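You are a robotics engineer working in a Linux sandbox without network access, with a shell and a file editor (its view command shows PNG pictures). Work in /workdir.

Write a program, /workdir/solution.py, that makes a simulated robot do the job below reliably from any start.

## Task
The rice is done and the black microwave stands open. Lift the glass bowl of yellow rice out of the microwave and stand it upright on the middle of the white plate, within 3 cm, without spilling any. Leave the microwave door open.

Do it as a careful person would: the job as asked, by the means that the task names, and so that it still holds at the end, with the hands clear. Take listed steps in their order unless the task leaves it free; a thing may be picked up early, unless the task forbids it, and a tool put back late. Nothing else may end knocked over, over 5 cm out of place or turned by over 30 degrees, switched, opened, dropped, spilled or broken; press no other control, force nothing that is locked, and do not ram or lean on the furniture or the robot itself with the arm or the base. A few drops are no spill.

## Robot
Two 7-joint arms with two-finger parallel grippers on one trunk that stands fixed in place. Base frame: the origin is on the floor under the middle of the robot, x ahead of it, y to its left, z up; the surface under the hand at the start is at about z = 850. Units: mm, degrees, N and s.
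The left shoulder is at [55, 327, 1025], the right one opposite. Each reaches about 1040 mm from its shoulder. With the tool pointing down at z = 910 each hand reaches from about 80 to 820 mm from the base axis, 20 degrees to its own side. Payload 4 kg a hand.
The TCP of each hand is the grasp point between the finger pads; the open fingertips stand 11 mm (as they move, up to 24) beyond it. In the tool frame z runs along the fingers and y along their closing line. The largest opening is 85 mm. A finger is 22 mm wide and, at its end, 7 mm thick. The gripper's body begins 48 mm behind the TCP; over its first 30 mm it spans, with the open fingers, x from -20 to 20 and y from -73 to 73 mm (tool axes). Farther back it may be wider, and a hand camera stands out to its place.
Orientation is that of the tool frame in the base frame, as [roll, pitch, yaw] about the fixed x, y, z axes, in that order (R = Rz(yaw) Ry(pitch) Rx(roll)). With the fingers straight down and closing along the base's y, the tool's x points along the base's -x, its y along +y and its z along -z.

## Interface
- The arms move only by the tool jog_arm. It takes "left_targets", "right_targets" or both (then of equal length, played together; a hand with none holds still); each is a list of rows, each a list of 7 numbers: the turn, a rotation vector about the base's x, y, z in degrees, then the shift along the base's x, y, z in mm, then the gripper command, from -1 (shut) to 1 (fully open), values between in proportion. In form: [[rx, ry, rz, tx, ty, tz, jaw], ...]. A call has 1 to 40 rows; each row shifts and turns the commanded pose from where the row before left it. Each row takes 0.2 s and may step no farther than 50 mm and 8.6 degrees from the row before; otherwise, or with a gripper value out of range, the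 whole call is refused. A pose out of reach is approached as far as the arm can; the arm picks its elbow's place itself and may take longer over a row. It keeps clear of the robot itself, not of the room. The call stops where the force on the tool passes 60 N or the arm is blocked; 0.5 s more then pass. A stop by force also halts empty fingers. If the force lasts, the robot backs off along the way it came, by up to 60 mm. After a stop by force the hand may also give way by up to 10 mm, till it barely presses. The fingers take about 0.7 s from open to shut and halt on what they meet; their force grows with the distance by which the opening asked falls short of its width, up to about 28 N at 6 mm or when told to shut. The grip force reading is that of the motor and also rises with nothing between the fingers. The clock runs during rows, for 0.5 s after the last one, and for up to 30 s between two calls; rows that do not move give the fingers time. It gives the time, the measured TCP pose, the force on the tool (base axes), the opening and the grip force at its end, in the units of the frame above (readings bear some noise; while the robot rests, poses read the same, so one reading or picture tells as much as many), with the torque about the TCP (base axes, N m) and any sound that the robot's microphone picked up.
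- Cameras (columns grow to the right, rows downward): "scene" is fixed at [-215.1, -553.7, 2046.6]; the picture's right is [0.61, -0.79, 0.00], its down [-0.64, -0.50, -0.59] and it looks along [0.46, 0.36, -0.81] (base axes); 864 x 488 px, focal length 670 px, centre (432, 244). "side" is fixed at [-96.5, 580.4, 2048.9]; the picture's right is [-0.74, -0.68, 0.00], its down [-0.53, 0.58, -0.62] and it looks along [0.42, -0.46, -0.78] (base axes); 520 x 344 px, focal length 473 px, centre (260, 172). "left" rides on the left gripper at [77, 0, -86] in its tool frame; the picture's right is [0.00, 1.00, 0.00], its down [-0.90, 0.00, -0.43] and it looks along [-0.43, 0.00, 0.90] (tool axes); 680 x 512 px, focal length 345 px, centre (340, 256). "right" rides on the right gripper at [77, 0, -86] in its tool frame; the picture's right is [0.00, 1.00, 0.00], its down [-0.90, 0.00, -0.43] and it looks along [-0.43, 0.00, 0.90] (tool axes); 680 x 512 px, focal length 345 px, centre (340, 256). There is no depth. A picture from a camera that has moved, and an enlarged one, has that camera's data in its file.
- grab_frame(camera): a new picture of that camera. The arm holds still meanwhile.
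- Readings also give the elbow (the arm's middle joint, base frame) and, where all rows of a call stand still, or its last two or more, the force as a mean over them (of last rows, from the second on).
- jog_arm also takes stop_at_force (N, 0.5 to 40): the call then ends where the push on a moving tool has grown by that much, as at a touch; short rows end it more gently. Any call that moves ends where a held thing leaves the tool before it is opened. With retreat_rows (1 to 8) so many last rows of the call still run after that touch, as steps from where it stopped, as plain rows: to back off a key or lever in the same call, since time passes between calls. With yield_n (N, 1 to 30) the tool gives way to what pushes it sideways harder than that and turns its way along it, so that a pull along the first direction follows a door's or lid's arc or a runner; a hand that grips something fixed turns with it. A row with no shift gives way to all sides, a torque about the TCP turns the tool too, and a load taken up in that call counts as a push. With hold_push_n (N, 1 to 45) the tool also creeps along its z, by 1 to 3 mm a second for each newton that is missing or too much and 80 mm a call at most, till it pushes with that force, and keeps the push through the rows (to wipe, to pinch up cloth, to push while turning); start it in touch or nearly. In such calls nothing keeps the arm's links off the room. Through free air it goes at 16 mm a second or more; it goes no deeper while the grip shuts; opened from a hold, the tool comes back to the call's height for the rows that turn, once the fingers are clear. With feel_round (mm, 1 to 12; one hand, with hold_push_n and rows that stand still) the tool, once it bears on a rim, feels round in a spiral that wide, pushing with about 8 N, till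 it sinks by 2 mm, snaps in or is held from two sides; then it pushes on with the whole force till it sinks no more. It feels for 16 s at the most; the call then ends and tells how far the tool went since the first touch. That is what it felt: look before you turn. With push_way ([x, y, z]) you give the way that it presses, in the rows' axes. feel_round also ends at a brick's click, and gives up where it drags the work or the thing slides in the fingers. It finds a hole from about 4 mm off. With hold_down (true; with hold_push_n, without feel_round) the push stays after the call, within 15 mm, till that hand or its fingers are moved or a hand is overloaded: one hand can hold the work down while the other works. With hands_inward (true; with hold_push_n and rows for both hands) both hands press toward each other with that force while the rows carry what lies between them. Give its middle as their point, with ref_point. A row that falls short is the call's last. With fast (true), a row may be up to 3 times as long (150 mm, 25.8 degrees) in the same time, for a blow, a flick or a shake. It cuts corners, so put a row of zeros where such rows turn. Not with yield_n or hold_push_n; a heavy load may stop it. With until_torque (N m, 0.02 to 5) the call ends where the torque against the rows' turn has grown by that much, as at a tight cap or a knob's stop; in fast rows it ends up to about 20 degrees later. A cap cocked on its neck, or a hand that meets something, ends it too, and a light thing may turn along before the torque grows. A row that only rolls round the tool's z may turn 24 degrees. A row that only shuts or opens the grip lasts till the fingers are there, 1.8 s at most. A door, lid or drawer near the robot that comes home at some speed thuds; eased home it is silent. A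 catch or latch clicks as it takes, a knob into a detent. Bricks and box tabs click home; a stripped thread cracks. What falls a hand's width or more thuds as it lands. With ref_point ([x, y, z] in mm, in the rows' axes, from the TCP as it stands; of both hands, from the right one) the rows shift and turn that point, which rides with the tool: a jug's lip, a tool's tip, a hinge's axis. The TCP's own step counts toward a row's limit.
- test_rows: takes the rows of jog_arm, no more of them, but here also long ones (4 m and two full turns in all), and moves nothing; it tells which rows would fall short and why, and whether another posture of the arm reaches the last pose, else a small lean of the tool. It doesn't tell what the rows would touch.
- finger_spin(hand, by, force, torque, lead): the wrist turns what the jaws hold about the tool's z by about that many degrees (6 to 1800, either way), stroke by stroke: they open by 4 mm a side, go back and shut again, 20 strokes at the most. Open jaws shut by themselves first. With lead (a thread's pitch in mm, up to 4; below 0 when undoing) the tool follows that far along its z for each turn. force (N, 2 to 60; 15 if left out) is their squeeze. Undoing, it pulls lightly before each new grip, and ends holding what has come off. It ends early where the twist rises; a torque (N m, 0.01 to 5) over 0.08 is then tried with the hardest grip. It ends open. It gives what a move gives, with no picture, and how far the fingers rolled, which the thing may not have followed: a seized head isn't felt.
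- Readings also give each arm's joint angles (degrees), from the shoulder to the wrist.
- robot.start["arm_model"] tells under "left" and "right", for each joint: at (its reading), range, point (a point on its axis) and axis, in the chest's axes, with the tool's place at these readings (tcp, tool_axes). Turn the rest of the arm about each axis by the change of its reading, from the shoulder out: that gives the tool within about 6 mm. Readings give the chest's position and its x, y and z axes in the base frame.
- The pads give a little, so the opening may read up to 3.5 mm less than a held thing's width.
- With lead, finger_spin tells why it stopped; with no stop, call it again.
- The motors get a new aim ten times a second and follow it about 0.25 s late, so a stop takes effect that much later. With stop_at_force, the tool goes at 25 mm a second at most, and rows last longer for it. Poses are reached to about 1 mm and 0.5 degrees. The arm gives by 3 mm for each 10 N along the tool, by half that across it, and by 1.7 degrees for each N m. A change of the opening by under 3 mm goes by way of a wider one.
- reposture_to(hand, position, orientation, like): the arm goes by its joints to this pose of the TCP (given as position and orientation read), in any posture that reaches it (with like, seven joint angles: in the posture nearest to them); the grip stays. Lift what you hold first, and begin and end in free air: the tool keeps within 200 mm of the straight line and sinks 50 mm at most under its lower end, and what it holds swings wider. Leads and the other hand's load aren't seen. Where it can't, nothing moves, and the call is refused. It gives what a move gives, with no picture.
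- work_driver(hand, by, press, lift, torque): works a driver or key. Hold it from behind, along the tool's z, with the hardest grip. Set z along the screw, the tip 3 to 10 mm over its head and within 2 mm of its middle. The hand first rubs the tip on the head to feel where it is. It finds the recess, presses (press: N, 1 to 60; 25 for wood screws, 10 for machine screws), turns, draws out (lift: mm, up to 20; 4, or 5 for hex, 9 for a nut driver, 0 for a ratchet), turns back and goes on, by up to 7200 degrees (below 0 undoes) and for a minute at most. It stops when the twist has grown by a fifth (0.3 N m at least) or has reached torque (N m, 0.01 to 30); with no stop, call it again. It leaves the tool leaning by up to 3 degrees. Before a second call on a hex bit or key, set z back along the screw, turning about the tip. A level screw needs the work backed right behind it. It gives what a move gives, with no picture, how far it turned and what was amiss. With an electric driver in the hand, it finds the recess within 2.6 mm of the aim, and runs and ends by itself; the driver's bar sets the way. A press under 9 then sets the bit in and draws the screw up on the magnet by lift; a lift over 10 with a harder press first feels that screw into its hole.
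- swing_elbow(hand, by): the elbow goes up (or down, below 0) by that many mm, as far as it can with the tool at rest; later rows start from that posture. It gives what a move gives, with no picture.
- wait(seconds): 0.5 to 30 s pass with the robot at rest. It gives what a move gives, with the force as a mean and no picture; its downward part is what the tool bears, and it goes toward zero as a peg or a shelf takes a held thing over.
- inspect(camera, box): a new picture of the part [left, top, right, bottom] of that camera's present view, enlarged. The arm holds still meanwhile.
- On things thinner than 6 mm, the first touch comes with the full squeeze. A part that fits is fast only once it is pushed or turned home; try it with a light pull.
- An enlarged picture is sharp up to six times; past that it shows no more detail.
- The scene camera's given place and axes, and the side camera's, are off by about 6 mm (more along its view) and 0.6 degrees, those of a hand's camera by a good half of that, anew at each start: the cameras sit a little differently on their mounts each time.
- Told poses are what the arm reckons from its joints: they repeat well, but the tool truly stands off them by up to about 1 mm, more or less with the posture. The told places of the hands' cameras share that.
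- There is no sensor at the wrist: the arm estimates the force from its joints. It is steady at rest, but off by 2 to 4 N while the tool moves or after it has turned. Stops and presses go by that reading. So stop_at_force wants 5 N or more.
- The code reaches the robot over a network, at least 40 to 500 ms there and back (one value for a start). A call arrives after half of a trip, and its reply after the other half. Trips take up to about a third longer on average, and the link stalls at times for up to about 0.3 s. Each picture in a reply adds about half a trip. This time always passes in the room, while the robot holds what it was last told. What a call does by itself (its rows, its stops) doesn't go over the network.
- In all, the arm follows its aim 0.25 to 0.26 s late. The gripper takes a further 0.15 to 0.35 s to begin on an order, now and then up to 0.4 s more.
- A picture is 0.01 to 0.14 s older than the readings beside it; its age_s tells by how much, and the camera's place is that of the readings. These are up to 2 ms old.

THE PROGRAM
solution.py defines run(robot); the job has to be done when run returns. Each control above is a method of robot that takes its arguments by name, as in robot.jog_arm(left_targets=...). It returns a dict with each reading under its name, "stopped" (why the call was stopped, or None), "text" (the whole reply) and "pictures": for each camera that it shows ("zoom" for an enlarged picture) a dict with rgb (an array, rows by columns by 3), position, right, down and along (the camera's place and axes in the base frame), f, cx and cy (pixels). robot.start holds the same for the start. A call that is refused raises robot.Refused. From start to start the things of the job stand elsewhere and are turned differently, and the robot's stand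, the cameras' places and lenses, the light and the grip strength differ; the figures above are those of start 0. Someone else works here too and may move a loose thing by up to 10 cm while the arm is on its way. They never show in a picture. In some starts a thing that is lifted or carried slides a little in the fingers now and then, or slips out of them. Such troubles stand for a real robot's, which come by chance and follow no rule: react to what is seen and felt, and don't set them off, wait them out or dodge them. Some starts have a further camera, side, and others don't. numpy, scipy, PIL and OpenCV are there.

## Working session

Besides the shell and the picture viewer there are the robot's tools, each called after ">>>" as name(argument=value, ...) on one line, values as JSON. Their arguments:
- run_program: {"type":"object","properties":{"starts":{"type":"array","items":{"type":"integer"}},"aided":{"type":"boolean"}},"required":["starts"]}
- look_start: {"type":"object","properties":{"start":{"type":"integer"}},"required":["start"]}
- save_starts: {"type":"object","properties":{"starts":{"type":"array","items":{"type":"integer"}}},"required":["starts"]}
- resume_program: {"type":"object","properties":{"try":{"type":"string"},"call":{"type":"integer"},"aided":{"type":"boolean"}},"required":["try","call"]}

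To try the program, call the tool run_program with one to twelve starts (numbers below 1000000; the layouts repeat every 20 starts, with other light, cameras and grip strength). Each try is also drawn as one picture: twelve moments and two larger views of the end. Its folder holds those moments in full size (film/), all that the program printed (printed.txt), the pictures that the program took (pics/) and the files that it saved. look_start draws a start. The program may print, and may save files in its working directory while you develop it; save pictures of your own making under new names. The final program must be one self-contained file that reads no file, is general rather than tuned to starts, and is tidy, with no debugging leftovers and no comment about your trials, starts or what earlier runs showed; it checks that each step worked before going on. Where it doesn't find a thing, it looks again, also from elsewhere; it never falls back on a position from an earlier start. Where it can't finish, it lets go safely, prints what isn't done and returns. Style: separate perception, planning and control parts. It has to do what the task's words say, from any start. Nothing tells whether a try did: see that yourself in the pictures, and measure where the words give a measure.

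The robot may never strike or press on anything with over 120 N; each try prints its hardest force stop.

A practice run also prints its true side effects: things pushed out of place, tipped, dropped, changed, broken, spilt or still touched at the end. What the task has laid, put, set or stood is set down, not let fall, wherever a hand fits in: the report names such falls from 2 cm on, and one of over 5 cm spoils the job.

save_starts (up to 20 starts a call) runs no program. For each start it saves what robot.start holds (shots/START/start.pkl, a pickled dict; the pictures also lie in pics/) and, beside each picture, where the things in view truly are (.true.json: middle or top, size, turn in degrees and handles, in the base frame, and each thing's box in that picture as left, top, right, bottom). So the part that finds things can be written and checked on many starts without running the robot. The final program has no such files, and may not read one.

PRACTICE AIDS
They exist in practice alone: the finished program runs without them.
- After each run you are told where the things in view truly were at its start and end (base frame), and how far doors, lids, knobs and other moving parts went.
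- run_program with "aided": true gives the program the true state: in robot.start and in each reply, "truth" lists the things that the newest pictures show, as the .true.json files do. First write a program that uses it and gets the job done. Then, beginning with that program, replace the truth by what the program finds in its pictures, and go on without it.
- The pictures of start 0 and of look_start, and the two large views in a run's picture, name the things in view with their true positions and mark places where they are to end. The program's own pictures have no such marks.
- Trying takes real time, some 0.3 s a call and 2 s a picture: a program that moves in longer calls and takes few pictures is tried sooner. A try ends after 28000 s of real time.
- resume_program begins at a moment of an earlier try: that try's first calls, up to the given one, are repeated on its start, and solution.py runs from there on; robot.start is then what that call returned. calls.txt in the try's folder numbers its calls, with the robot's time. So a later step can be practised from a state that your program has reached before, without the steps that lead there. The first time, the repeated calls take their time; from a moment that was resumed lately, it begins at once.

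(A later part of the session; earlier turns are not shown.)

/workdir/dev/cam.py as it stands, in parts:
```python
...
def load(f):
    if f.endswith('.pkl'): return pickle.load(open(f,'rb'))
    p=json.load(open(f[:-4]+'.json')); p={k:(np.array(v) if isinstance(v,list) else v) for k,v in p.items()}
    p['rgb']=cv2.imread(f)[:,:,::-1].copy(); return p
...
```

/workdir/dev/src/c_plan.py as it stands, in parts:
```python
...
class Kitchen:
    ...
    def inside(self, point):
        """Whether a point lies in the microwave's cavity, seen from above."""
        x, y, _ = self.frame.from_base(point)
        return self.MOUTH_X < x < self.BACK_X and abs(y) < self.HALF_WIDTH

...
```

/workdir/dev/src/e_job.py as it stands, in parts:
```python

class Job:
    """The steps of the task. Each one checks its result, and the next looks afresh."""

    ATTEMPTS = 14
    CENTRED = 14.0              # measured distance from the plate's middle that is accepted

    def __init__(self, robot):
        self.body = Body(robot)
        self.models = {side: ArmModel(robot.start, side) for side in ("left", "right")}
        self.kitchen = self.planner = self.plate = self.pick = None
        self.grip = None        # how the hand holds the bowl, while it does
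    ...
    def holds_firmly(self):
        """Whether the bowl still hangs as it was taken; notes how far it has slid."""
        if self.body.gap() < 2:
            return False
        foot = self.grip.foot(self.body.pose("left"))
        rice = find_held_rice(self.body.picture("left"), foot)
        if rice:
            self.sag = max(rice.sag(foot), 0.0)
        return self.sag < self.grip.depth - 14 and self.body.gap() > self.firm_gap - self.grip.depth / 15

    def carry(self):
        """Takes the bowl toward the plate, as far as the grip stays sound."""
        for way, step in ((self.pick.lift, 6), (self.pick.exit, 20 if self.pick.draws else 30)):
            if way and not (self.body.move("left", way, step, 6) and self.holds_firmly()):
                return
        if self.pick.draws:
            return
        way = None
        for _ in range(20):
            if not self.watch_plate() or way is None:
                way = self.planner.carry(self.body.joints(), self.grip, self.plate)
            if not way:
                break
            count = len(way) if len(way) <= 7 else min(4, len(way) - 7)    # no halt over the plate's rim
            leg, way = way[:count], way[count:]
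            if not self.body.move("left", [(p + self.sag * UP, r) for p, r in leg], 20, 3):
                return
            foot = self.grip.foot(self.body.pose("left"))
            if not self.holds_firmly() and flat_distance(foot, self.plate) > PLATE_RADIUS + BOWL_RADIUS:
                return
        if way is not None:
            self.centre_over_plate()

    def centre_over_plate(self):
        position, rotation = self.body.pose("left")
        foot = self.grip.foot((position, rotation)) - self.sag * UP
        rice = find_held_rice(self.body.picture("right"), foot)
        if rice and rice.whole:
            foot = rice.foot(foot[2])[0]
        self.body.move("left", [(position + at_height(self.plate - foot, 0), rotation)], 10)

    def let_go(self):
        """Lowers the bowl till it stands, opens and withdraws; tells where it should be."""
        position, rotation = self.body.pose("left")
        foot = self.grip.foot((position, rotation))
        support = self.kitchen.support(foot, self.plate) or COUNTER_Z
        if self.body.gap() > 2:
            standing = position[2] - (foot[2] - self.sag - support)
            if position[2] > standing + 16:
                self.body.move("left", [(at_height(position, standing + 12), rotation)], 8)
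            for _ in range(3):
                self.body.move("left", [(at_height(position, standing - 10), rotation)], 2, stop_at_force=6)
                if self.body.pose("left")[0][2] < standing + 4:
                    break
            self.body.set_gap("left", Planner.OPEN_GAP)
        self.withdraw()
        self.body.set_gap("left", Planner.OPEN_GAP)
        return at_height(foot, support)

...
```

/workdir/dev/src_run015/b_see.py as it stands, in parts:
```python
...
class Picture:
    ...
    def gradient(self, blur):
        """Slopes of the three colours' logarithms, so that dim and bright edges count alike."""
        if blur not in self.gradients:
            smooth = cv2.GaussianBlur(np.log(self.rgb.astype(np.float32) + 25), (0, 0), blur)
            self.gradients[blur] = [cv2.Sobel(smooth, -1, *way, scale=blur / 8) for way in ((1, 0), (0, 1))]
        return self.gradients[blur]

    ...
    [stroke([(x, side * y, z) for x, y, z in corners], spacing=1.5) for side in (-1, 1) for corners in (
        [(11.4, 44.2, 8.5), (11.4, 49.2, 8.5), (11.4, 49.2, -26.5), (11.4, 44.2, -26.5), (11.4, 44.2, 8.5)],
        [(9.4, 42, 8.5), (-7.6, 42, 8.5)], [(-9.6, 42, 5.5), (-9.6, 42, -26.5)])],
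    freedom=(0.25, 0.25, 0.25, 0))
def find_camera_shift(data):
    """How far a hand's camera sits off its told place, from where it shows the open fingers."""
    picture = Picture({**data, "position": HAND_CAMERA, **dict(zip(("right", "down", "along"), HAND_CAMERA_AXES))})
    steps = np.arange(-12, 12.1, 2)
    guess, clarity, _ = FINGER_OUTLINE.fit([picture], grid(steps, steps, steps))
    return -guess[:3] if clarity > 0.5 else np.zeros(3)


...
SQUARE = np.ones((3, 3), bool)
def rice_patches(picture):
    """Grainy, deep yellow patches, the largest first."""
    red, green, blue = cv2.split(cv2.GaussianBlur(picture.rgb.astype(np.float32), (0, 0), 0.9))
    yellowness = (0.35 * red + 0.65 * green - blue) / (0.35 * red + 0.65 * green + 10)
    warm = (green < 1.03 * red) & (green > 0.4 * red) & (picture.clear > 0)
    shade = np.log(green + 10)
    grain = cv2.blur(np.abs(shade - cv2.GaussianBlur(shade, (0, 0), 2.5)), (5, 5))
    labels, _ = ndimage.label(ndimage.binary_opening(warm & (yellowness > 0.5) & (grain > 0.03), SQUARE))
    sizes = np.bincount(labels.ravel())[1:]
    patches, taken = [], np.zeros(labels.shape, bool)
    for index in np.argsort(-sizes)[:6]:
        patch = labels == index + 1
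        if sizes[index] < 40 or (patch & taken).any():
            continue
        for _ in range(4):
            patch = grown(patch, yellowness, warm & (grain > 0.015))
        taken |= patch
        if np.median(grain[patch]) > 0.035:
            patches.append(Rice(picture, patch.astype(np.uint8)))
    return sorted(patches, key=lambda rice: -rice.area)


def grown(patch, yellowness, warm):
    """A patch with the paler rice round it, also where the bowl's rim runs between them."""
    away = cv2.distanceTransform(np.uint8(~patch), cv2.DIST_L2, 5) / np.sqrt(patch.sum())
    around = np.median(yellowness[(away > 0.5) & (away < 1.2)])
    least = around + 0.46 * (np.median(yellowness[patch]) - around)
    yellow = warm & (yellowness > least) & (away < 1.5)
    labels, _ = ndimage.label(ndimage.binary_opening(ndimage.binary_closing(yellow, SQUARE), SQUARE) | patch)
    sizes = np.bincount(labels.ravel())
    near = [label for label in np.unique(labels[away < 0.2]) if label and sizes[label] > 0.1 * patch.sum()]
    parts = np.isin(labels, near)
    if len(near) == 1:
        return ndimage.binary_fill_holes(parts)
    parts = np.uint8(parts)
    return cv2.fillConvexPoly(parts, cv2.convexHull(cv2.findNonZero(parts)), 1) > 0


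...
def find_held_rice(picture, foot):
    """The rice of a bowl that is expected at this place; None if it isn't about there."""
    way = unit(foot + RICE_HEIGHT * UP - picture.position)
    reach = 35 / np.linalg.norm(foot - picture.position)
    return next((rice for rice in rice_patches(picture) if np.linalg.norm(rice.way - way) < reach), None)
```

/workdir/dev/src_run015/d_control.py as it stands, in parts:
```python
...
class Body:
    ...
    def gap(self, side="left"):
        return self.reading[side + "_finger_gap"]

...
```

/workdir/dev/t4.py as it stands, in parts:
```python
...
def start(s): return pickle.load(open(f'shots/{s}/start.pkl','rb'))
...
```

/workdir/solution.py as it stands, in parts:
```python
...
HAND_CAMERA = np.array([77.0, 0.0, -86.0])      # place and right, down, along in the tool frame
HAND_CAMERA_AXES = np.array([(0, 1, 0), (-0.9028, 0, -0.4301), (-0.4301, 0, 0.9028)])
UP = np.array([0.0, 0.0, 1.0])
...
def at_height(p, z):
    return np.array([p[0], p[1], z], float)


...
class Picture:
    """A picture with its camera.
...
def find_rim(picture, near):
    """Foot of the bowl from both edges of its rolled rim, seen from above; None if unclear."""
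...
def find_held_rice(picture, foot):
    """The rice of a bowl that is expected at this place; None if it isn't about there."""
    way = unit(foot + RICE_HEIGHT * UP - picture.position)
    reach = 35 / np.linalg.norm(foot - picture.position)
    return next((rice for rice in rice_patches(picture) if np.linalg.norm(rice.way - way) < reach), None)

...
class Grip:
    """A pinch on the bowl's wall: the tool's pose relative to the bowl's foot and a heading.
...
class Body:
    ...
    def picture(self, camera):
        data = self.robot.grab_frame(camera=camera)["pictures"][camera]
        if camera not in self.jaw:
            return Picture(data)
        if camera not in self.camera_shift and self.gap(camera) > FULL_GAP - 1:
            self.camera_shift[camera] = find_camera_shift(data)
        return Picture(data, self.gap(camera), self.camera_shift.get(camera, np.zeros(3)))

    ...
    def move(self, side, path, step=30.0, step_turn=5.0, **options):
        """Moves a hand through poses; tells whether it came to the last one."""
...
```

```bash
cd /workdir; cat dev/src/c_plan.py dev/src/c_plan2.py; cat dev/build.sh
```

```text
# ======================================================================================
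# Planning: arm model, clearances, grasps and paths
# ======================================================================================

class ArmModel:
    """Kinematics of one arm, and balls that cover its links and its hand."""

    LEVER = 300.0               # mm of shift that count as much as a radian of turn

    def __init__(self, start, side):
        model = start["arm_model"][side]
        self.home = np.array(model["at"])
        self.limits = np.array(model["range"])
        self.points = np.array(model["point"]) + start["chest position"]
        self.axes = unit(np.array(model["axis"]))
        self.tool = (np.array(start[side + "_position"]),
                     Rotation.from_euler("xyz", start[side + "_orientation"], True).as_matrix())
        self.shoulder = at_height(self.points[0], self.points[1][2])

    def chain(self, joints):
        """Tool pose, and a point and the direction of each joint's axis."""
        rotation, shift, points, axes = np.eye(3), np.zeros(3), [], []
        for point, axis, angle in zip(self.points, self.axes, joints - self.home):
            points.append(rotation @ point + shift)
            axes.append(rotation @ axis)
            rotation = rotation @ turn(axis, angle)
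            shift = points[-1] - rotation @ point
        pose = (rotation @ self.tool[0] + shift, rotation @ self.tool[1])
        return pose, np.array(points), np.array(axes)

    def pose(self, joints):
        return self.chain(joints)[0]

    def jacobian(self, joints):
        pose, points, axes = self.chain(joints)
        return pose, np.vstack([np.cross(axes, pose[0] - points).T / self.LEVER, axes.T])

    def solve(self, joints, target):
        """Joints for a pose by the least motion, as the controller finds them; None if none."""
        for _ in range(40):
            (position, rotation), jacobian = self.jacobian(joints)
            error = np.r_[(target[0] - position) / self.LEVER,
                          np.radians(turn_between(rotation, target[1]))]
            if np.abs(error).max() < 1e-3:
                return joints
            step = jacobian.T @ np.linalg.solve(jacobian @ jacobian.T + 1e-4 * np.eye(6), error)
            joints = joints + np.degrees(step * min(1.0, 0.3 / np.abs(step).max()))
        return None

    def follow(self, joints, path):
        """Postures along a path of poses; None if a part of it is out of reach."""
        postures, last = [], self.pose(joints)
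        for pose in path:
            for target in between(last, pose, 20, 5):
                joints = self.solve(joints, target)
                if joints is None:
                    return None
                postures.append(joints)
            last = pose
        return postures

    def raise_elbow(self, joints):
        """Postures that set the upper arm nearly upright while the tool stays in place."""
        postures, target = [], self.pose(joints)
        while abs(joints[1]) > 10:
            idle = np.linalg.svd(self.jacobian(joints)[1])[2][-1]
            better = self.solve(joints - 5 * np.sign(idle[1] * joints[1]) * idle, target)
            if better is None or abs(better[1]) > abs(joints[1]) - 0.25:
                break
            joints = better
            postures.append(joints)
        return postures

    def joint_margin(self, postures):
        postures = np.asarray(postures)
        return float(min((postures - self.limits[:, 0]).min(), (self.limits[:, 1] - postures).min()))

    def balls(self, joints, gap):
        """Rows of x, y, z, radius for the upper arm, the forearm and the hand."""
        pose, points, _ = self.chain(joints)
        links = [np.c_[np.linspace(points[1], points[3], 9)[1:], np.full(8, 58.0)],
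                 np.c_[np.linspace(points[3], points[5], 8)[1:], np.full(7, 50.0)]]
        return np.vstack(links + [place(hand_balls(gap), pose)])


def place(balls, pose):
    return np.c_[balls[:, :3] @ pose[1].T + pose[0], balls[:, 3]]


def hand_balls(gap):
    """Rows of x, y, z, radius in the tool frame that mark the outline of the hand."""
    half = [(-55, 17, -87, 0), (-55, 17, -123, 0),                          # connector box
            (90, 16, -88, 0), (100, 16, -107, 0), (77, 16, -119, 0),        # hand camera
            (70, 35, -161, 13)]                                             # wrist sensor
    for x in (-1, 1):
        half += [(PAD_HALF_WIDTH * x, gap / 2 + 7, PAD_TIP, 0),
                 (14 * x, gap / 2 + 22, -25, 0), (15 * x, 64 + gap / 10, -72, 0)]
    half = np.array(half, float)
    wrist = [(0, 0, z, 38) for z in range(-130, -310, -10)]
    return np.vstack([half, half * (1, -1, 1, 1), wrist])


def box_distance(points, boxes):
    """Signed distance of each point from the nearest of the boxes (low and high corner)."""
    outside = np.maximum(boxes[:, :3] - points[:, None], points[:, None] - boxes[:, 3:])
    signed = np.linalg.norm(np.maximum(outside, 0), axis=2) + np.minimum(outside.max(axis=2), 0)
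    return signed.min(axis=1)


def ball_clearance(balls, others):
    gaps = np.linalg.norm(balls[:, None, :3] - others[:, :3], axis=2)
    return float((gaps - balls[:, 3:] - others[:, 3]).min())


class Kitchen:
    """The microwave and the alcove round it, measured from the middle of the turntable."""

    MOUTH_X, BACK_X, HALF_WIDTH, SILL_Z, CEILING_Z = -161.0, 155.0, 170.0, 891.0, 1099.0
    PANEL_X, PANEL_LEFT_Y, PANEL_RIGHT_Y, HINGE_Y = -198.0, -214.0, -307.0, 198.0
    EDGE_X, RIGHT_WALL_Y, LEFT_WALL_Y = -480.0, -980.0, 368.0
    TURNTABLE_RADIUS, TURNTABLE_LIP_Z = 144.0, 919.0
    TURNTABLE_FRONT = (-78.0, -18.0, TURNTABLE_Z)
    LANE_X = -300.0             # the free strip of counter in front of the microwave
    BOXES = np.array([
        (EDGE_X, RIGHT_WALL_Y, 0, 200, LEFT_WALL_Y, COUNTER_Z),
        (MOUTH_X, PANEL_RIGHT_Y, COUNTER_Z, 177, 210, SILL_Z),
        (MOUTH_X, PANEL_RIGHT_Y, CEILING_Z, 177, 210, DOOR_TOP_Z),
        (MOUTH_X, HALF_WIDTH, COUNTER_Z, 177, 210, DOOR_TOP_Z),
        (MOUTH_X, PANEL_RIGHT_Y, COUNTER_Z, 177, -HALF_WIDTH, DOOR_TOP_Z),
        (BACK_X, PANEL_RIGHT_Y, COUNTER_Z, 177, 210, DOOR_TOP_Z),
        (PANEL_X, PANEL_RIGHT_Y, COUNTER_Z, MOUTH_X, PANEL_LEFT_Y, DOOR_TOP_Z),
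        (-330, HINGE_Y, COUNTER_Z, MOUTH_X, 300, DOOR_TOP_Z),               # open door
        (-460, HINGE_Y + 12, COUNTER_Z, -330, 300, DOOR_TOP_Z),
        (-598, HINGE_Y + 22, COUNTER_Z, -460, 300, DOOR_TOP_Z),
        (-374, RIGHT_WALL_Y, 1450, 200, LEFT_WALL_Y, 2400),                 # wall cupboards
        (-515, LEFT_WALL_Y, 0, 200, 530, 2400),
        (-515, -1200, 0, 200, RIGHT_WALL_Y, 2400)])
    MAST = np.array([(-90.0, -40, 700, -5, 40, 1600), (-70, -75, 1435, 55, 75, 1570)])

    def __init__(self, frame):
        self.frame = frame

    def clearance(self, balls):
        points = self.frame.from_base(balls[:, :3])
        radius = np.hypot(points[:, 0], points[:, 1])
        top = np.interp(radius, (110, 135), (TURNTABLE_Z, self.TURNTABLE_LIP_Z))
        beyond = np.c_[radius - self.TURNTABLE_RADIUS, points[:, 2] - top]
        turntable = np.linalg.norm(np.maximum(beyond, 0), axis=1) + np.minimum(beyond.max(axis=1), 0)
        nearest = np.min([turntable, box_distance(points, self.BOXES),
                          box_distance(balls[:, :3], self.MAST)], axis=0)
        return float((nearest - balls[:, 3]).min())

    def inside(self, point):
        """Whether a point lies in the microwave's cavity, seen from above."""
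        x, y, _ = self.frame.from_base(point)
        return self.MOUTH_X < x < self.BACK_X and abs(y) < self.HALF_WIDTH

    def support(self, point, plate):
        """Height of what a bowl would stand on at a point; None where it cannot stand."""
        x, y, _ = self.frame.from_base(point)
        if self.inside(point):
            return TURNTABLE_Z if np.hypot(x, y) < self.TURNTABLE_RADIUS - 20 else None
        if plate is not None and flat_distance(point, plate) < PLATE_RADIUS:
            return PLATE_WELL_Z
        beside = y < self.PANEL_RIGHT_Y or x < self.MOUTH_X
        on_counter = self.EDGE_X < x < self.BACK_X and self.RIGHT_WALL_Y < y < self.HINGE_Y
        return COUNTER_Z if beside and on_counter else None


READY_JOINTS = {"left": np.array([55.0, -3, -3, 113, 37, 70, 83]),      # looks at the microwave
                "right": np.array([-20.0, -15, 0, 113, 0, 78, -130])}   # looks at the counter
LOOKOUTS = [(np.array([400.0, 180, 1070]), pointing(20, 38)),           # for the left hand
            (np.array([385.0, 180, 1085]), pointing(40, 42)),
            (np.array([385.0, 150, 1085]), pointing(5, 45))]


def plan_getting_ready(arm, joints, side):
    """Postures that draw a downward hand back to the robot, then turn it to its first view.

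    Nothing has been seen yet, so the hand keeps to the space next to the robot, and a hand
    that is up at the door's height passes over the door.
    """
    (x, y, z), rotation = arm.pose(joints)
    if z < DOOR_TOP_Z - 50:
        stops = [(330, 200, 1010)] if side == "left" else [(330, -380, 1040)]
    elif side == "left":
        over_door = max(z, DOOR_TOP_Z + 65)
        stops = [(250, y, over_door), (250, 150, over_door)]
    else:
        stops = [(260, y, z)]
    postures = [joints]
    for stop in stops:
        for target in between(arm.pose(postures[-1]), (np.array(stop, float), rotation), 20, 5):
            postures += arm.follow(postures[-1], [target]) or []
            postures += arm.raise_elbow(postures[-1])[:3]
    postures = [np.r_[posture[:6], joints[6]] for posture in postures]
    return postures + list(np.linspace(postures[-1], READY_JOINTS[side], 40)[1:])



CARRY_Z = COUNTER_Z + 17                # heights at which the bowl's foot is carried
OVER_PLATE_Z = PLATE_RIM_Z + 16


class Grip:
    """A pinch on the bowl's wall: the tool's pose relative to the bowl's foot and a heading.

    The pads lie along the flared wall, on its left (side 1) or right (side -1), and their
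    lowest corner reaches down past the rim by depth.
    """

    FLARE = 13.0
    SAG = 4.0                   # degrees that the bowl tilts in the pads once it hangs

    def __init__(self, dip, depth, side):
        self.dip, self.depth, self.side = dip, depth, side
        self.deep = depth > 20
        flare, ahead, left = np.radians(self.FLARE), level(0), level(90)
        z = pointing(0, dip)[:, 2]
        behind = np.tan(flare) * np.tan(np.radians(dip))
        outward = side * np.sqrt(1 - behind ** 2) * left - behind * ahead
        y = side * (np.cos(flare) * outward - np.sin(flare) * UP)
        down_wall = -np.sin(flare) * outward - np.cos(flare) * UP
        slope = np.arcsin(z @ down_wall)
        along_rim = unit(z - np.sin(slope) * down_wall)
        reach_ahead = min(depth * np.tan(slope), 2 * PAD_HALF_WIDTH * np.sin(slope))
        reach_behind = min(depth / np.tan(slope), PAD_LENGTH * np.cos(slope))
        corner = (BOWL_HEIGHT * UP + BOWL_WALL_RADIUS * outward + depth * down_wall
                  + (reach_behind - reach_ahead) / 2 * along_rim)
        self.rotation = np.column_stack([np.cross(y, z), y, z])
        self.offset = corner - PAD_TIP * z - PAD_HALF_WIDTH * self.rotation[:, 0]

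    def pose(self, foot, heading, flatter=0.0):
        """Tool pose for the bowl's foot at this place; flatter takes some of the dip off."""
        spin = turn(UP, heading)
        return foot + spin @ self.offset, spin @ turn((0, 1, 0), -flatter) @ self.rotation

    def carrying(self, foot, heading):
        """Like pose, but rolled about the pinch so that the hanging bowl is level."""
        position, rotation = self.pose(foot, heading)
        return position, turn(level(heading), -self.side * self.SAG) @ rotation

    def heading(self, pose):
        return bearing(pose[1][:, 2])

    def foot(self, pose):
        return pose[0] - turn(UP, self.heading(pose)) @ self.offset


class Pick:
    """The poses by which the hand comes to the bowl, and leaves with it.

    In the microwave the hand comes in flat under the ceiling and dips over the rim last.
    In front of it the hand may be swung to the left, which keeps the wrist off the shoulder.
    Far inside, the ceiling allows only a shallow grip. That one just draws the bowl to the
    front of the turntable, where there is room for a deep one.
    """

    def __init__(self, kitchen, foot, grip, heading, swing=0.0):
        self.foot, self.grip, self.heading, self.swing = foot, grip, heading, swing
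        self.lead_in, self.draws = [], False
        back, over = -level(heading), grip.depth + 4
        inward = max(np.cos(np.radians(heading - kitchen.frame.heading)), 0.1)
        to_mouth = (kitchen.frame.from_base(foot)[0] - kitchen.MOUTH_X) / inward

        def stop(backward, upward):
            swung = np.interp(backward - to_mouth, (-45, 85), (0, swing))
            return foot + backward * back + upward * UP, heading + swung

        def pose(backward, upward, flatter=0.0):
            return grip.pose(*stop(backward, upward), flatter)

        def held(backward, upward):
            return grip.carrying(*stop(backward, upward))

        if kitchen.inside(foot):
            to_middle = (kitchen.frame.origin - foot) @ back
            front = kitchen.frame.to_base(kitchen.TURNTABLE_FRONT)
            flatter = max(grip.dip - 20, 0.0)
            self.approach = [pose(to_mouth + 80 / inward, over, flatter), pose(130, over, flatter)]
            self.entry = [pose(45, over, flatter), pose(20, over - 8, 0.6 * flatter), pose(0, 0)]
            self.lift = [held(0, 7)]
            self.draws = not grip.deep and flat_distance(foot, front) > 35
            self.exit = [grip.carrying(front + 7 * UP, heading + swing / 2)] if self.draws else [
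                held(max(to_middle + 55, 0), 12), held(max(to_middle + 100, 20), 24),
                held(to_mouth + 28 / inward, 24), held(to_mouth + 90 / inward, CARRY_Z - foot[2])]
        else:
            self.approach = [pose(70, over + 70), pose(70, over + 40)]
            self.entry = [pose(10, over + 15), pose(0, 0)]
            self.lift = [held(0, 12)]
            self.exit = []

    def moved_to(self, kitchen, foot):
        return Pick(kitchen, foot, self.grip, self.heading, self.swing)


class Planner:
    """Chooses grips, views and ways for which arm, hand and bowl stay clear of everything."""

    OPEN_GAP, HELD_GAP = 37.0, 7.0
    ENOUGH_ROOM = 12.0

    def __init__(self, models, kitchen):
        self.models, self.kitchen = models, kitchen

    def room(self, side, joints, path, gap):
        """Least room along a path (mm; a degree from a joint's limit counts as 2), end joints."""
        model = self.models[side]
        postures = model.follow(joints[side], path)
        if postures is None:
            return -np.inf, joints
        other_side = "right" if side == "left" else "left"
        other = self.models[other_side].balls(joints[other_side], FULL_GAP)
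        room = 2 * (model.joint_margin(postures) - 3)
        for posture in postures[::-2]:
            balls = model.balls(posture, gap)
            room = min(room, self.kitchen.clearance(balls), ball_clearance(balls, other) - 20)
        return room, {**joints, side: postures[-1]}

    def hand_room(self, path, gap):
        poses = path[:1] + [p for a, b in zip(path, path[1:]) for p in between(a, b, 12, 4)]
        return self.kitchen.clearance(np.vstack([place(hand_balls(gap), p) for p in poses]))

    def bowl_room(self, grip, path):
        """Least room between the carried bowl and what stands to its sides."""
        feet = np.array([grip.foot(pose) for pose in path])
        return self.kitchen.clearance(np.c_[feet[:, :2], np.full(len(feet), 1000.0),
                                            np.full(len(feet), BOWL_RADIUS)])

    def picks(self, foot):
        """Ways to pick up the bowl with the room that they leave the hand, the best first."""
        if self.kitchen.inside(foot):
            grips = [Grip(dip, depth, side) for side in (1, -1)
                     for dip, depth in ((41, 29), (36, 26), (28.5, 18), (26, 17), (23, 15), (20, 13))]
            headings = self.kitchen.frame.heading + np.arange(-15, 41, 5)
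        else:
            grips = [Grip(dip, depth, side) for side in (1, -1) for dip, depth in ((45, 30), (36, 26))]
            headings = np.arange(-70, 61, 10)
        rated = []
        for grip, heading in itertools.product(grips, headings):
            pick = Pick(self.kitchen, foot, grip, heading)
            held = pick.lift + pick.exit
            rated.append((pick, min(self.hand_room(pick.approach + pick.entry, self.OPEN_GAP),
                                    self.hand_room(held, self.HELD_GAP) + 4,
                                    self.bowl_room(grip, held), self.ENOUGH_ROOM)))
        return sorted((item for item in rated if item[1] > 2),
                      key=lambda item: -item[1] - 0.7 * item[0].grip.depth - 2 * item[0].grip.side)

    def pick(self, joints, foot, goal):
        """The best pick from which the arm can also go on to the goal; None if there is none."""
        for pick, room in self.picks(foot)[:40]:
            for swing in (0, 15, 30) if pick.exit else (0,):
                pick = Pick(self.kitchen, foot, pick.grip, pick.heading, swing)
                way, there = self.transit("left", joints, pick.approach[0], self.OPEN_GAP)
                if way is None:
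                    continue
                room_in, there = self.room("left", there, pick.approach[1:] + pick.entry, self.OPEN_GAP)
                room_out, there = self.room("left", there, pick.lift + pick.exit, self.HELD_GAP)
                if min(room_in, room_out + 4) > room - 3 and self.can_go_on(there, pick, goal):
                    pick.lead_in = way[:-1]
                    return pick
        return None

    def can_go_on(self, joints, pick, goal):
        if pick.draws:
            return self.room("left", joints, self.withdrawal(joints, pick.grip), self.OPEN_GAP)[0] > 2
        return self.carry(joints, pick.grip, goal) is not None

    def transit(self, side, joints, target, gap):
        """A way for the empty hand to a pose, and the joints there; None if there is none."""
        start = self.models[side].pose(joints[side])
        turned = Rotation.from_rotvec(turn_between(start[1], target[1]) / 2, True).as_matrix()
        middle = (start[0] + target[0]) / 2
        least = min(self.ENOUGH_ROOM, self.room(side, joints, [start], gap)[0] - 2,
                    self.hand_room([target], gap) - 1)
        for detour in [(0, 0, 0), (0, -60, 0), (0, 0, 60), (-60, -60, 30), (60, 0, 60), (0, -120, 60)]:
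            path = [(middle + detour, turned @ start[1]), target]
            room, there = self.room(side, joints, path, gap)
            if room >= least:
                return path, there
        return None, joints

    def withdrawal(self, joints, grip):
        """Poses that take the open or empty hand up from the bowl's rim and away."""
        pose = self.models["left"].pose(joints["left"])
        foot, heading = grip.foot(pose), grip.heading(pose)
        ways = []
        for swing in (0, 15, -15, 30, -30):
            if self.kitchen.inside(foot):
                pick = Pick(self.kitchen, at_height(foot, TURNTABLE_Z), grip, heading, swing)
                way = (pick.approach + pick.entry)[-2::-1]
                if self.kitchen.frame.from_base(foot)[0] < self.kitchen.MOUTH_X + 60:
                    way = way[-1:]
            else:
                z = max(foot[2], PLATE_WELL_Z + grip.depth + 16)
                way = [grip.pose(at_height(foot - 8 * level(heading), z), heading),
                       grip.pose(at_height(foot - 90 * level(heading), z + 40), heading + swing)]
            ways.append((min(self.room("left", joints, way, self.OPEN_GAP)[0], 8), way))
        return max(ways, key=lambda item: item[0])[1]

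    def track(self, foot, goal):
        """Places for the bowl's foot: low along the free strip of counter, then over the goal."""
        kitchen = self.kitchen
        start, end = kitchen.frame.from_base(foot), kitchen.frame.from_base(goal)
        corners = [start]
        for y in (start[1] - 20, kitchen.PANEL_LEFT_Y + 40, kitchen.PANEL_RIGHT_Y - 40):
            if end[1] < y < corners[-1][1] and y > kitchen.PANEL_RIGHT_Y - 41:
                straight = np.interp(-y, (-corners[-1][1], -end[1]), (corners[-1][0], end[0]))
                corners.append(np.array([min(straight, kitchen.LANE_X), y, 0]))
        feet = [start]
        for corner in corners[1:] + [end]:
            count = int(np.ceil(max(flat_distance(feet[-1], corner) / 30, 1)))
            feet += list(np.linspace(feet[-1], corner, count + 1)[1:])
        feet = np.array(feet)
        to_goal = np.linalg.norm((feet - end)[:, :2], axis=1)
        feet[1:, 2] = np.maximum(
            np.interp(to_goal - PLATE_RADIUS, (80, 120), (OVER_PLATE_Z, CARRY_Z)),
            np.interp(np.linalg.norm((feet - start)[:, :2], axis=1), (0, 50), (start[2], CARRY_Z)))[1:]
        return kitchen.frame.to_base(feet)

    def carry(self, joints, grip, goal):
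        """Poses that carry the held bowl to just over the goal; None if there are none."""
        pose = self.models["left"].pose(joints["left"])
        feet, heading = self.track(grip.foot(pose), goal), grip.heading(pose)
        run = np.r_[0, np.cumsum(np.linalg.norm(np.diff(feet, axis=0), axis=1))]
        natural = bearing(goal - self.models["left"].shoulder) + 35
        best, best_room = None, 2.0
        for last, early in itertools.product((0, -15, 15, -30, 30), (0, 15, 30)):
            headings = np.interp(run, np.array([0, 0.15, 0.35, 1]) * run[-1],
                                 (heading, heading + early, heading + early, natural + last))
            path = [grip.carrying(*stop) for stop in zip(feet, headings)][1:]
            down = grip.pose(at_height(goal, PLATE_WELL_Z), headings[-1])
            room = min(self.room("left", joints, path + [down], self.HELD_GAP)[0],
                       self.bowl_room(grip, path))
            if room > best_room:
                best, best_room = path, room
            if room >= self.ENOUGH_ROOM:
                break
        return best

    def view(self, side, joints, target, angles, distances=(330, 380)):
        """A way to a pose whose camera sees the target clear of the fingers; None if none.

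        angles lists heading and dip of the line of sight, in the order of preference.
        """
        for (heading, dip), distance in itertools.product(angles, distances):
            rotation = pointing(heading, dip + 14)
            camera = target - distance * pointing(heading, dip)[:, 2]
            pose = (camera - rotation @ HAND_CAMERA, rotation)
            if self.hand_room([pose], FULL_GAP) > 30:
                way, _ = self.transit(side, joints, pose, FULL_GAP)
                if way:
                    return way
        return None

    def plate_view(self, joints, plate):
        """The right camera looks from the right, which leaves the left to the other hand."""
        angles = [(heading, dip) for heading in (60, 45, 75, 30, 90, 0) for dip in (62, 72, 52)]
        return self.view("right", joints, plate, angles)

    def counter_view(self, side, joints, target):
        """A wide look at the counter round a place."""
        angles = [(heading, dip) for dip in (60, 70, 50) for heading in (30, 15, 45, 0, -20)]
        return self.view(side, joints, target, angles, (400, 350))

    def bowl_view(self, joints, target):
        """The left camera looks at a place on the counter from above, or into the cavity."""
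        ahead = bearing(target - self.models["left"].shoulder)
        dips, distances = ((22, 15), (450, 400)) if self.kitchen.inside(target) else ((40, 50), (300, 250))
        angles = [(ahead + turned, dip) for dip in dips for turned in (35, 50, 20, 65)]
        return self.view("left", joints, target, angles, distances)
#!/bin/bash
cd /workdir/dev/src; out=/workdir/solution.py; : > $out; for f in "$@"; do cat $f.py >> $out; done; python3 -m py_compile $out && wc -l $out
```

```bash
cd /workdir; ls runs | tail -40; cat dev/src/x_log.py; cat dev/sum.sh; ls runs/015_start20 | head -60; cat runs/015_start20/printed.txt
```

```text
007_start0
007_start11
008_start0
008_start11
008_start2
008_start3
009_start1
009_start10
009_start12
009_start13
009_start4
009_start5
009_start6
009_start7
009_start8
009_start9
010_start1
010_start15
011_start15
012_start15
013_start15
014_start16
014_start17
014_start18
014_start19
014_start20
014_start21
014_start31
014_start34
015_start20
015_start24
015_start31
015_start32
016_start19
016_start20
017_start10
017_start17
017_start2
017_start6
017_start7


import pickle as _pk, functools as _ft, traceback as _tb
_LOG=[]; _run=run; _N=[0]
def _fmt(v):
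    if isinstance(v,np.ndarray): return str(np.round(v,1).tolist())
    if isinstance(v,(float,np.floating)): return f'{v:.1f}'
    if isinstance(v,(bool,np.bool_,str,type(None))): return str(v)
    return type(v).__name__
def _wrap(cls,name):
    f=getattr(cls,name)
    def g(self,*a,**k):
        r=f(self,*a,**k); b=getattr(self,'body',self)
        x=''
        if name=='holds_firmly': x=f' sag {self.sag:.1f} gap {b.gap()}/{self.firm_gap}'
        if name in('watch_plate','search_plate'): x=' '+_fmt(self.plate)
        if name=='survey_microwave': x=f' {_fmt(self.kitchen.frame.origin)} {self.kitchen.frame.heading:.1f} {[_fmt(v) for v in b.camera_shift.values()]}'
        if name=='pick_up' and r: x=f' foot {_fmt(self.pick.foot)} h{self.pick.heading:.0f} dip{self.grip.dip} side{self.grip.side} sw{self.pick.swing} gap {self.firm_gap}'
        if name=='move':
            if r: return r
            x=f" {a[0]} {k} {_fmt(b.pose(a[0])[0])} {(b.reading['stopped'] or '')[:90]}"
        _LOG.append(f"{b.reading['t']:.1f} #{_N[0]} {name} -> {_fmt(r)}{x}"); return r
    setattr(cls,name,g)
for _n in 'get_ready survey_microwave search_plate watch_plate see_bowl pick_up holds_firmly centre_over_plate let_go'.split(): _wrap(Job,_n)
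_wrap(Body,'move')
def run(robot):
    grab=robot.grab_frame; init=Body.__init__; B=[]
    def _init(self,r): init(self,r); B.append(self)
    Body.__init__=_init
    class R:
        def __getattr__(s,n): return getattr(robot,n)
        def grab_frame(s,camera):
            r=grab(camera=camera); _N[0]+=1; d=dict(r['pictures'][camera]); d['truth']=r.get('truth',[]); d['reading']={k:v for k,v in B[0].reading.items() if k not in('pictures','truth','text')}; d['shift']=B[0].camera_shift.get(camera)
            _pk.dump(d,open(f'{_N[0]:02d}_pic_{camera}.pkl','wb')); return r
    try: _run(R())
    finally: open('log.txt','w').write('\n'.join(_LOG)+'\n')
#!/bin/bash
# compact log of runs
for d in "$@"; do echo "== $d $(cat $d/printed.txt | tail -1 | cut -c1-140)"; grep -v -e "watch_plate -> True" -e "holds_firmly -> True sag 0.0" -e get_ready -e survey -e search_plate -e centre_over -e "stop_at_force': 6" $d/log.txt | sed 's/see_bowl -> /b/; s/holds_firmly -> /hf /; s/\.0\]/]/g; s/stopped in row/row/' | cut -c1-125 | tr '\n' ';' | cut -c1-2500; echo; done
01_pic_left.pkl
02_pic_left.pkl
03_pic_right.pkl
04_pic_right.pkl
05_pic_right.pkl
06_pic_left.pkl
07_pic_left.pkl
08_pic_left.pkl
09_pic_left.pkl
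10_pic_left.pkl
11_pic_left.pkl
12_pic_right.pkl
13_pic_left.pkl
14_pic_left.pkl
15_pic_left.pkl
16_pic_left.pkl
17_pic_left.pkl
18_pic_left.pkl
19_pic_right.pkl
20_pic_left.pkl
21_pic_left.pkl
22_pic_left.pkl
23_pic_left.pkl
24_pic_left.pkl
25_pic_right.pkl
26_pic_left.pkl
27_pic_right.pkl
28_pic_left.pkl
29_pic_right.pkl
30_pic_left.pkl
31_pic_right.pkl
32_pic_left.pkl
33_pic_right.pkl
34_pic_left.pkl
35_pic_right.pkl
36_pic_left.pkl
37_pic_right.pkl
38_pic_right.pkl
39_pic_right.pkl
40_pic_right.pkl
calls.txt
film
film.png
log.txt
pics
printed.txt
solution.py
Done: the bowl stands on the plate, 3 mm from its middle.
```

```bash
cd /workdir; dev/build.sh a_head b_see c_plan c_plan2 d_control e_job; cat dev/held.py; grep -h -e centre_over -e let_go -e "see_bowl" runs/016_start19/log.txt runs/017_start10/log.txt | tail -22; python3 - <<'E'
import pickle
d=pickle.load(open('runs/016_start19/38_pic_right.pkl','rb')) if __import__('os').path.exists('runs/016_start19/38_pic_right.pkl') else None
print(d and d['truth'])
E
ls runs/016_start19 | tail -14
```

```text
1154 /workdir/solution.py
import sys,pickle,glob,numpy as np
from scipy.spatial.transform import Rotation as R
for run in sys.argv[1:]:
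  print(run)
  for f in sorted(glob.glob(run+'/*_pic_left.pkl')):
    d=pickle.load(open(f,'rb')); r=d['reading']; T=[t for t in d['truth'] if t['name']=='glass rice bowl' and 'centre' in t]
    if T and r['left_finger_gap']<12: print(' ',f.split('/')[-1][:2],'gap',r['left_finger_gap'],'bowl',T[0]['centre'],'tilt',T[0]['tilt'],'below tcp',round(r['left_position'][2]-T[0]['centre'][2],1))
84.9 #15 see_bowl -> [620.9, 279.9, 908.0]
89.6 #16 see_bowl -> [615.2, 277.2, 908.0]
117.0 #28 centre_over_plate -> None
127.1 #28 let_go -> [312.5, -283.0, 856.0]
127.1 #30 see_bowl -> [316.9, -281.1, 856.0]
51.6 #6 see_bowl -> [799.4, 295.8, 908.0]
56.0 #7 see_bowl -> [788.7, 291.6, 908.0]
58.6 #8 see_bowl -> [790.6, 291.8, 908.0]
63.1 #9 see_bowl -> [790.4, 291.3, 908.0]
82.4 #11 let_go -> [709.9, 274.8, 908.0]
82.4 #13 see_bowl -> [715.3, 277.7, 908.0]
84.9 #14 see_bowl -> [718.6, 279.1, 908.0]
86.8 #15 see_bowl -> [715.2, 277.1, 908.0]
90.9 #16 see_bowl -> [713.5, 276.4, 908.0]
134.5 #26 let_go -> [535.6, -270.3, 856.0]
134.5 #28 see_bowl -> [548.7, -268.1, 856.0]
138.4 #29 see_bowl -> [547.3, -269.4, 856.0]
140.0 #30 see_bowl -> [548.4, -269.2, 856.0]
143.6 #31 see_bowl -> [547.9, -270.3, 856.0]
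158.4 #36 centre_over_plate -> None
168.8 #36 let_go -> [526.5, -307.9, 856.0]
168.8 #38 see_bowl -> [532.0, -304.7, 856.0]
None
24_pic_left.pkl
25_pic_right.pkl
26_pic_left.pkl
27_pic_right.pkl
28_pic_right.pkl
29_pic_right.pkl
30_pic_right.pkl
calls.txt
film
film.png
log.txt
pics
printed.txt
solution.py
```

```bash
cd /workdir; cat > dev/t30.py <<'E'
import sys,pickle,glob,re,numpy as np
sys.path.insert(0,'/workdir')
import solution as S
for run in sorted(glob.glob('runs/01[4567]_start*')):
    try: log=open(run+'/log.txt').read()
    except: continue
    lines=log.splitlines()
    for i,l in enumerate(lines):
        m=re.search(r'#(\d+) centre_over_plate',l)
        if not m: continue
        f=glob.glob(f'{run}/{int(m.group(1)):02d}_pic_right.pkl')
        if not f: continue
        d=pickle.load(open(f[0],'rb')); r=d['reading']
        pk=[x for x in lines[:i] if 'pick_up -> True' in x][-1]
        dip=float(re.search(r'dip([\d.]+)',pk).group(1)); side=int(re.search(r'side(-?1)',pk).group(1))
        depth={41:29,36:26,28.5:18,26:17,23:15,20:13,45:30}[dip]
        g=S.Grip(dip,depth,side)
        pose=(np.array(r['left_position']),S.Rotation.from_euler('xyz',r['left_orientation'],True).as_matrix())
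        foot=g.foot(pose)
        pic=S.Picture(d,r['right_finger_gap'],d['shift'] if d['shift'] is not None else np.zeros(3))
        rice=S.find_held_rice(pic,foot)
        a=rice.foot(foot[2])[0] if rice and rice.whole else None
        b=S.find_rim(pic,foot)
        T=[t for t in d['truth'] if t['name']=='glass rice bowl' and 'centre' in t]
        nxt=[x for x in lines[i:] if 'see_bowl' in x][:1]; pl=[x for x in lines[i:] if 'watch_plate' in x][:1]
        off=None
        try:
            nb=np.array(eval(nxt[0].split('-> ')[1])); pp=np.array(eval(pl[0][pl[0].index('['):])); off=np.round((nb-pp)[:2],1)
        except Exception as e: pass
        f_=lambda v: None if v is None else np.round((v-foot)[:2],1)
        print(run[5:],'rice',f_(a),'rim',f_(b),'true',f_(np.array(T[0]['centre'])) if T else None,'final off',off)
E
OMP_NUM_THREADS=1 python3 dev/t30.py
```

```text
014_start16 rice [-0.1  0.7] rim [2.2 2. ] true None final off [1.9 0. ]
014_start17 rice [ 3.5 -1.9] rim [4.2 0. ] true None final off [0.8 0.3]
014_start18 rice [10.5 -0.3] rim [ 4.  -3.7] true None final off [-4.3 -3.8]
014_start19 rice [ 6.7 -2. ] rim [6.8 0.2] true None final off [-0.4 -0.8]
014_start21 rice [ 14.2 -13.1] rim [  9.5 -10.8] true None final off [-0.6  2. ]
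014_start31 rice [9.9 8. ] rim [4.8 1. ] true None final off [-6.3 -7. ]
014_start34 rice [6.2 1.2] rim [6.2 2. ] true None final off [-0.2 -4.3]
015_start20 rice [  8.2 -10.6] rim [  6.2 -10.2] true None final off [ 2.8 -0.3]
015_start24 rice [ 5.1 -3.8] rim [ 5.  -6.2] true None final off [ 0.9 -1. ]
015_start31 rice [11.6  0.4] rim [ 2.8 -7.5] true None final off [-0.8 -6.5]
015_start32 rice [11.3  4.6] rim [ 7.2 -3.5] true None final off [-3.1 -7.2]
016_start19 rice [5.2 0.1] rim [5.5 1.8] true [ 4.4 -0.6] final off [-1.2  1.8]
016_start20 rice [ 4.3 -1.4] rim [ 6.8 -1.2] true [ 5.5 -1.2] final off [ 1.3 -2.1]
017_start10 rice [17.4  9.7] rim [6.5 4.2] true [4.6 2. ] final off [-12.4  -5.2]
017_start2 rice [-1.7 27.4] rim [ 7.5 -0.5] true [ 6.4 -0.3] final off [ 10.4 -27.5]
017_start2 rice [-5.7  7.6] rim [ 6.5 -0.5] true [4.7 0.1] final off [11.4 -7.8]
017_start6 rice [-5.2 -4.2] rim [4.5 1. ] true [ 5.2 -1.1] final off [8.1 4.5]
```

```bash
cd /workdir; cp -r dev/src dev/src_run017; python3 - <<'E'
p='dev/src/e_job.py'; s=open(p).read()
old=s[s.index("    def centre_over_plate"):s.index("    def let_go")]
new='''    def centre_over_plate(self):
        position, rotation = self.body.pose("left")
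        foot = self.grip.foot((position, rotation)) - self.sag * UP
        seen = find_rim(self.body.picture("right"), foot)
        shift = at_height(self.plate - (foot if seen is None else seen), 0)
        self.body.move("left", [(position + shift, rotation)], 10)

'''
s=s.replace(old,new)
s=s.replace('''

class Job:''','''

# ======================================================================================
# The job: looking, picking, carrying and setting down
# ======================================================================================

class Job:''',1)
open(p,'w').write(s)
E
dev/build.sh a_head b_see c_plan c_plan2 d_control e_job; python3 -m pyflakes solution.py; python3 -m pycodestyle --max-line-length=110 solution.py | head -20; awk 'length>104{print FNR": "length}' solution.py; grep -n -B4 -A1 "^# =====" solution.py | grep -v "^--" | cut -c1-70 | head -90; wc -l solution.py
```

```text
1157 /workdir/solution.py
152: 108
248: 108
255: 115
322: 105
343: 109
345: 107
385: 105
855: 107
1092: 105
1107: 105
1134: 108
11-import numpy as np
12-from scipy import ndimage, optimize
13-from scipy.spatial.transform import Rotation
14-
15:# =================================================================
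16-# Sizes of the things, and small geometry helpers
17:# =================================================================
18-
101-    def from_base(self, points):
102-        return (np.asarray(points, float) - self.origin) @ self.ax
103-
104-
105:# ================================================================
106-# Perception: the microwave, the rice bowl and the plate in pictur
107:# ================================================================
108-
383-    way = unit(foot + RICE_HEIGHT * UP - picture.position)
384-    reach = 35 / np.linalg.norm(foot - picture.position)
385-    return next((rice for rice in rice_patches(picture) if np.lina
386-
387:# ================================================================
388-# Planning: arm model, clearances, grasps and paths
389:# ================================================================
390-
855-        dips, distances = ((22, 15), (450, 400)) if self.kitchen.i
856-        angles = [(ahead + turned, dip) for dip in dips for turned
857-        return self.view("left", joints, target, angles, distances
858-
859:# ================================================================
860-# Control: moving the arms and taking pictures
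861:# ================================================================
862-
937-            last = posture
938-        return self.is_at(side, model.pose(postures[-1]))
939-
940-
941:# ================================================================
942-# The job: looking, picking, carrying and setting down
943:# ================================================================
944-
1157 solution.py
python3.13: No module named pyflakes
python3.13: No module named pycodestyle
```

```bash
cd /workdir; python3 - <<'E'
import re
def sub(p,a,b):
    p='dev/src/'+p; s=open(p).read(); assert a in s,(p,a); open(p,'w').write(s.replace(a,b,1))
for p in ('c_plan.py','d_control.py'):
    s=open('dev/src/'+p).read(); open('dev/src/'+p,'w').write('\n\n'+s.lstrip('\n'))
sub('b_see.py','''            self.gradients[blur] = [cv2.Sobel(smooth, -1, *way, scale=blur / 8) for way in ((1, 0), (0, 1))]''',
'''            self.gradients[blur] = [cv2.Sobel(smooth, -1, *way, scale=blur / 8)
                                    for way in ((1, 0), (0, 1))]''')
sub('b_see.py','''        [(11.4, 44.2, 8.5), (11.4, 49.2, 8.5), (11.4, 49.2, -26.5), (11.4, 44.2, -26.5), (11.4, 44.2, 8.5)],''',
'''        [(11.4, 44.2, 8.5), (11.4, 49.2, 8.5), (11.4, 49.2, -26.5), (11.4, 44.2, -26.5),
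         (11.4, 44.2, 8.5)],''')
sub('b_see.py','''    picture = Picture({**data, "position": HAND_CAMERA, **dict(zip(("right", "down", "along"), HAND_CAMERA_AXES))})''',
'''    right, down, along = HAND_CAMERA_AXES
    picture = Picture({**data, "position": HAND_CAMERA, "right": right, "down": down, "along": along})''')
sub('b_see.py','''    labels, _ = ndimage.label(ndimage.binary_opening(warm & (yellowness > 0.5) & (grain > 0.03), SQUARE))''',
'''    cores = ndimage.binary_opening(warm & (yellowness > 0.5) & (grain > 0.03), SQUARE)
    labels, _ = ndimage.label(cores)''')
sub('b_see.py','''    labels, _ = ndimage.label(ndimage.binary_opening(ndimage.binary_closing(yellow, SQUARE), SQUARE) | patch)
''','''    yellow = ndimage.binary_opening(ndimage.binary_closing(yellow, SQUARE), SQUARE)
    labels, _ = ndimage.label(yellow | patch)
''')
sub('b_see.py','''    near = [label for label in np.unique(labels[away < 0.2]) if label and sizes[label] > 0.1 * patch.sum()]''',
'''    near = [label for label in np.unique(labels[away < 0.2])
            if label and sizes[label] > 0.1 * patch.sum()]''')
sub('b_see.py','''    return next((rice for rice in rice_patches(picture) if np.linalg.norm(rice.way - way) < reach), None)''',
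'''    nearby = (rice for rice in rice_patches(picture) if np.linalg.norm(rice.way - way) < reach)
    return next(nearby, None)''')
sub('c_plan2.py','''        dips, distances = ((22, 15), (450, 400)) if self.kitchen.inside(target) else ((40, 50), (300, 250))''',
'''        inside = self.kitchen.inside(target)
        dips, distances = ((22, 15), (450, 400)) if inside else ((40, 50), (300, 250))''')
sub('e_job.py','''        return self.sag < self.grip.depth - 14 and self.body.gap() > self.firm_gap - self.grip.depth / 15''',
'''        off_the_lip = self.body.gap() > self.firm_gap - self.grip.depth / 15
        return off_the_lip and self.sag < self.grip.depth - 14''')
sub('e_job.py','''            count = len(way) if len(way) <= 7 else min(4, len(way) - 7)    # no halt over the plate's rim
''','''            # The last leg is the longest, so that the bowl never halts over the plate's rim.
            count = len(way) if len(way) <= 7 else min(4, len(way) - 7)
''')
sub('e_job.py','''            for _ in range(3):
                self.body.move("left", [(at_height(position, standing - 10), rotation)], 2, stop_at_force=6)
''','''            below = (at_height(position, standing - 10), rotation)
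            for _ in range(3):
                self.body.move("left", [below], 2, stop_at_force=6)
''')
E
sed -i 's/off_the_lip = /gap_kept = /; s/return off_the_lip and/return gap_kept and/' dev/src/e_job.py
dev/build.sh a_head b_see c_plan c_plan2 d_control e_job; awk 'length>104{print FNR": "length}' solution.py
python3 - <<'E'
import ast,re,collections
s=open('/workdir/solution.py').read(); t=ast.parse(s)
names=set()
for n in ast.walk(t):
    if isinstance(n,(ast.FunctionDef,ast.ClassDef)): names.add(n.name)
    if isinstance(n,ast.Name) and isinstance(n.ctx,ast.Store): names.add(n.id)
    if isinstance(n,ast.Attribute) and isinstance(n.ctx,ast.Store): names.add(n.attr)
    if isinstance(n,ast.arg): names.add(n.arg)
    if isinstance(n,ast.alias): names.add(n.name)
loads=collections.Counter()
for n in ast.walk(t):
    if isinstance(n,ast.Name) and isinstance(n.ctx,ast.Load): loads[n.id]+=1
    if isinstance(n,ast.Attribute) and isinstance(n.ctx,ast.Load): loads[n.attr]+=1
print('unused',[n for n in names if not loads[n]])
print('triple blanks',[s[:m.start()].count('\n') for m in re.finditer(r'\n\n\n\n',s)])
E
```

```text
1170 /workdir/solution.py
unused ['_', '__init__', 'numpy']
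triple blanks [590]
```

```bash
cd /workdir; python3 - <<'E'
p='dev/src/c_plan.py'; s=open(p).read(); open(p,'w').write(s.rstrip('\n')+'\n')
p='dev/src/c_plan2.py'; s=open(p).read(); open(p,'w').write('\n\n'+s.lstrip('\n'))
E
dev/build.sh a_head b_see c_plan c_plan2 d_control e_job; sed -n 586,597p solution.py; OMP_NUM_THREADS=1 timeout 500 python3 dev/sim.py s 0 2 2>&1 | tail -5; cp -r dev/src dev/src_run018; cp solution.py dev/final_018.py
```

```text
1169 /workdir/solution.py
    for stop in stops:
        for target in between(arm.pose(postures[-1]), (np.array(stop, float), rotation), 20, 5):
            postures += arm.follow(postures[-1], [target]) or []
            postures += arm.raise_elbow(postures[-1])[:3]
    postures = [np.r_[posture[:6], joints[6]] for posture in postures]
    return postures + list(np.linspace(postures[-1], READY_JOINTS[side], 40)[1:])


CARRY_Z = COUNTER_Z + 17                # heights at which the bowl's foot is carried
OVER_PLATE_Z = PLATE_RIM_Z + 16


1 s1 ok worst -2 go/pick_up | [0. 0.]d28.5h25w15 [-80. -20.]d41h30w15 [-253. -121.]d45h30w0 [-354. -402.]d45h-70w0
40 of 40
```

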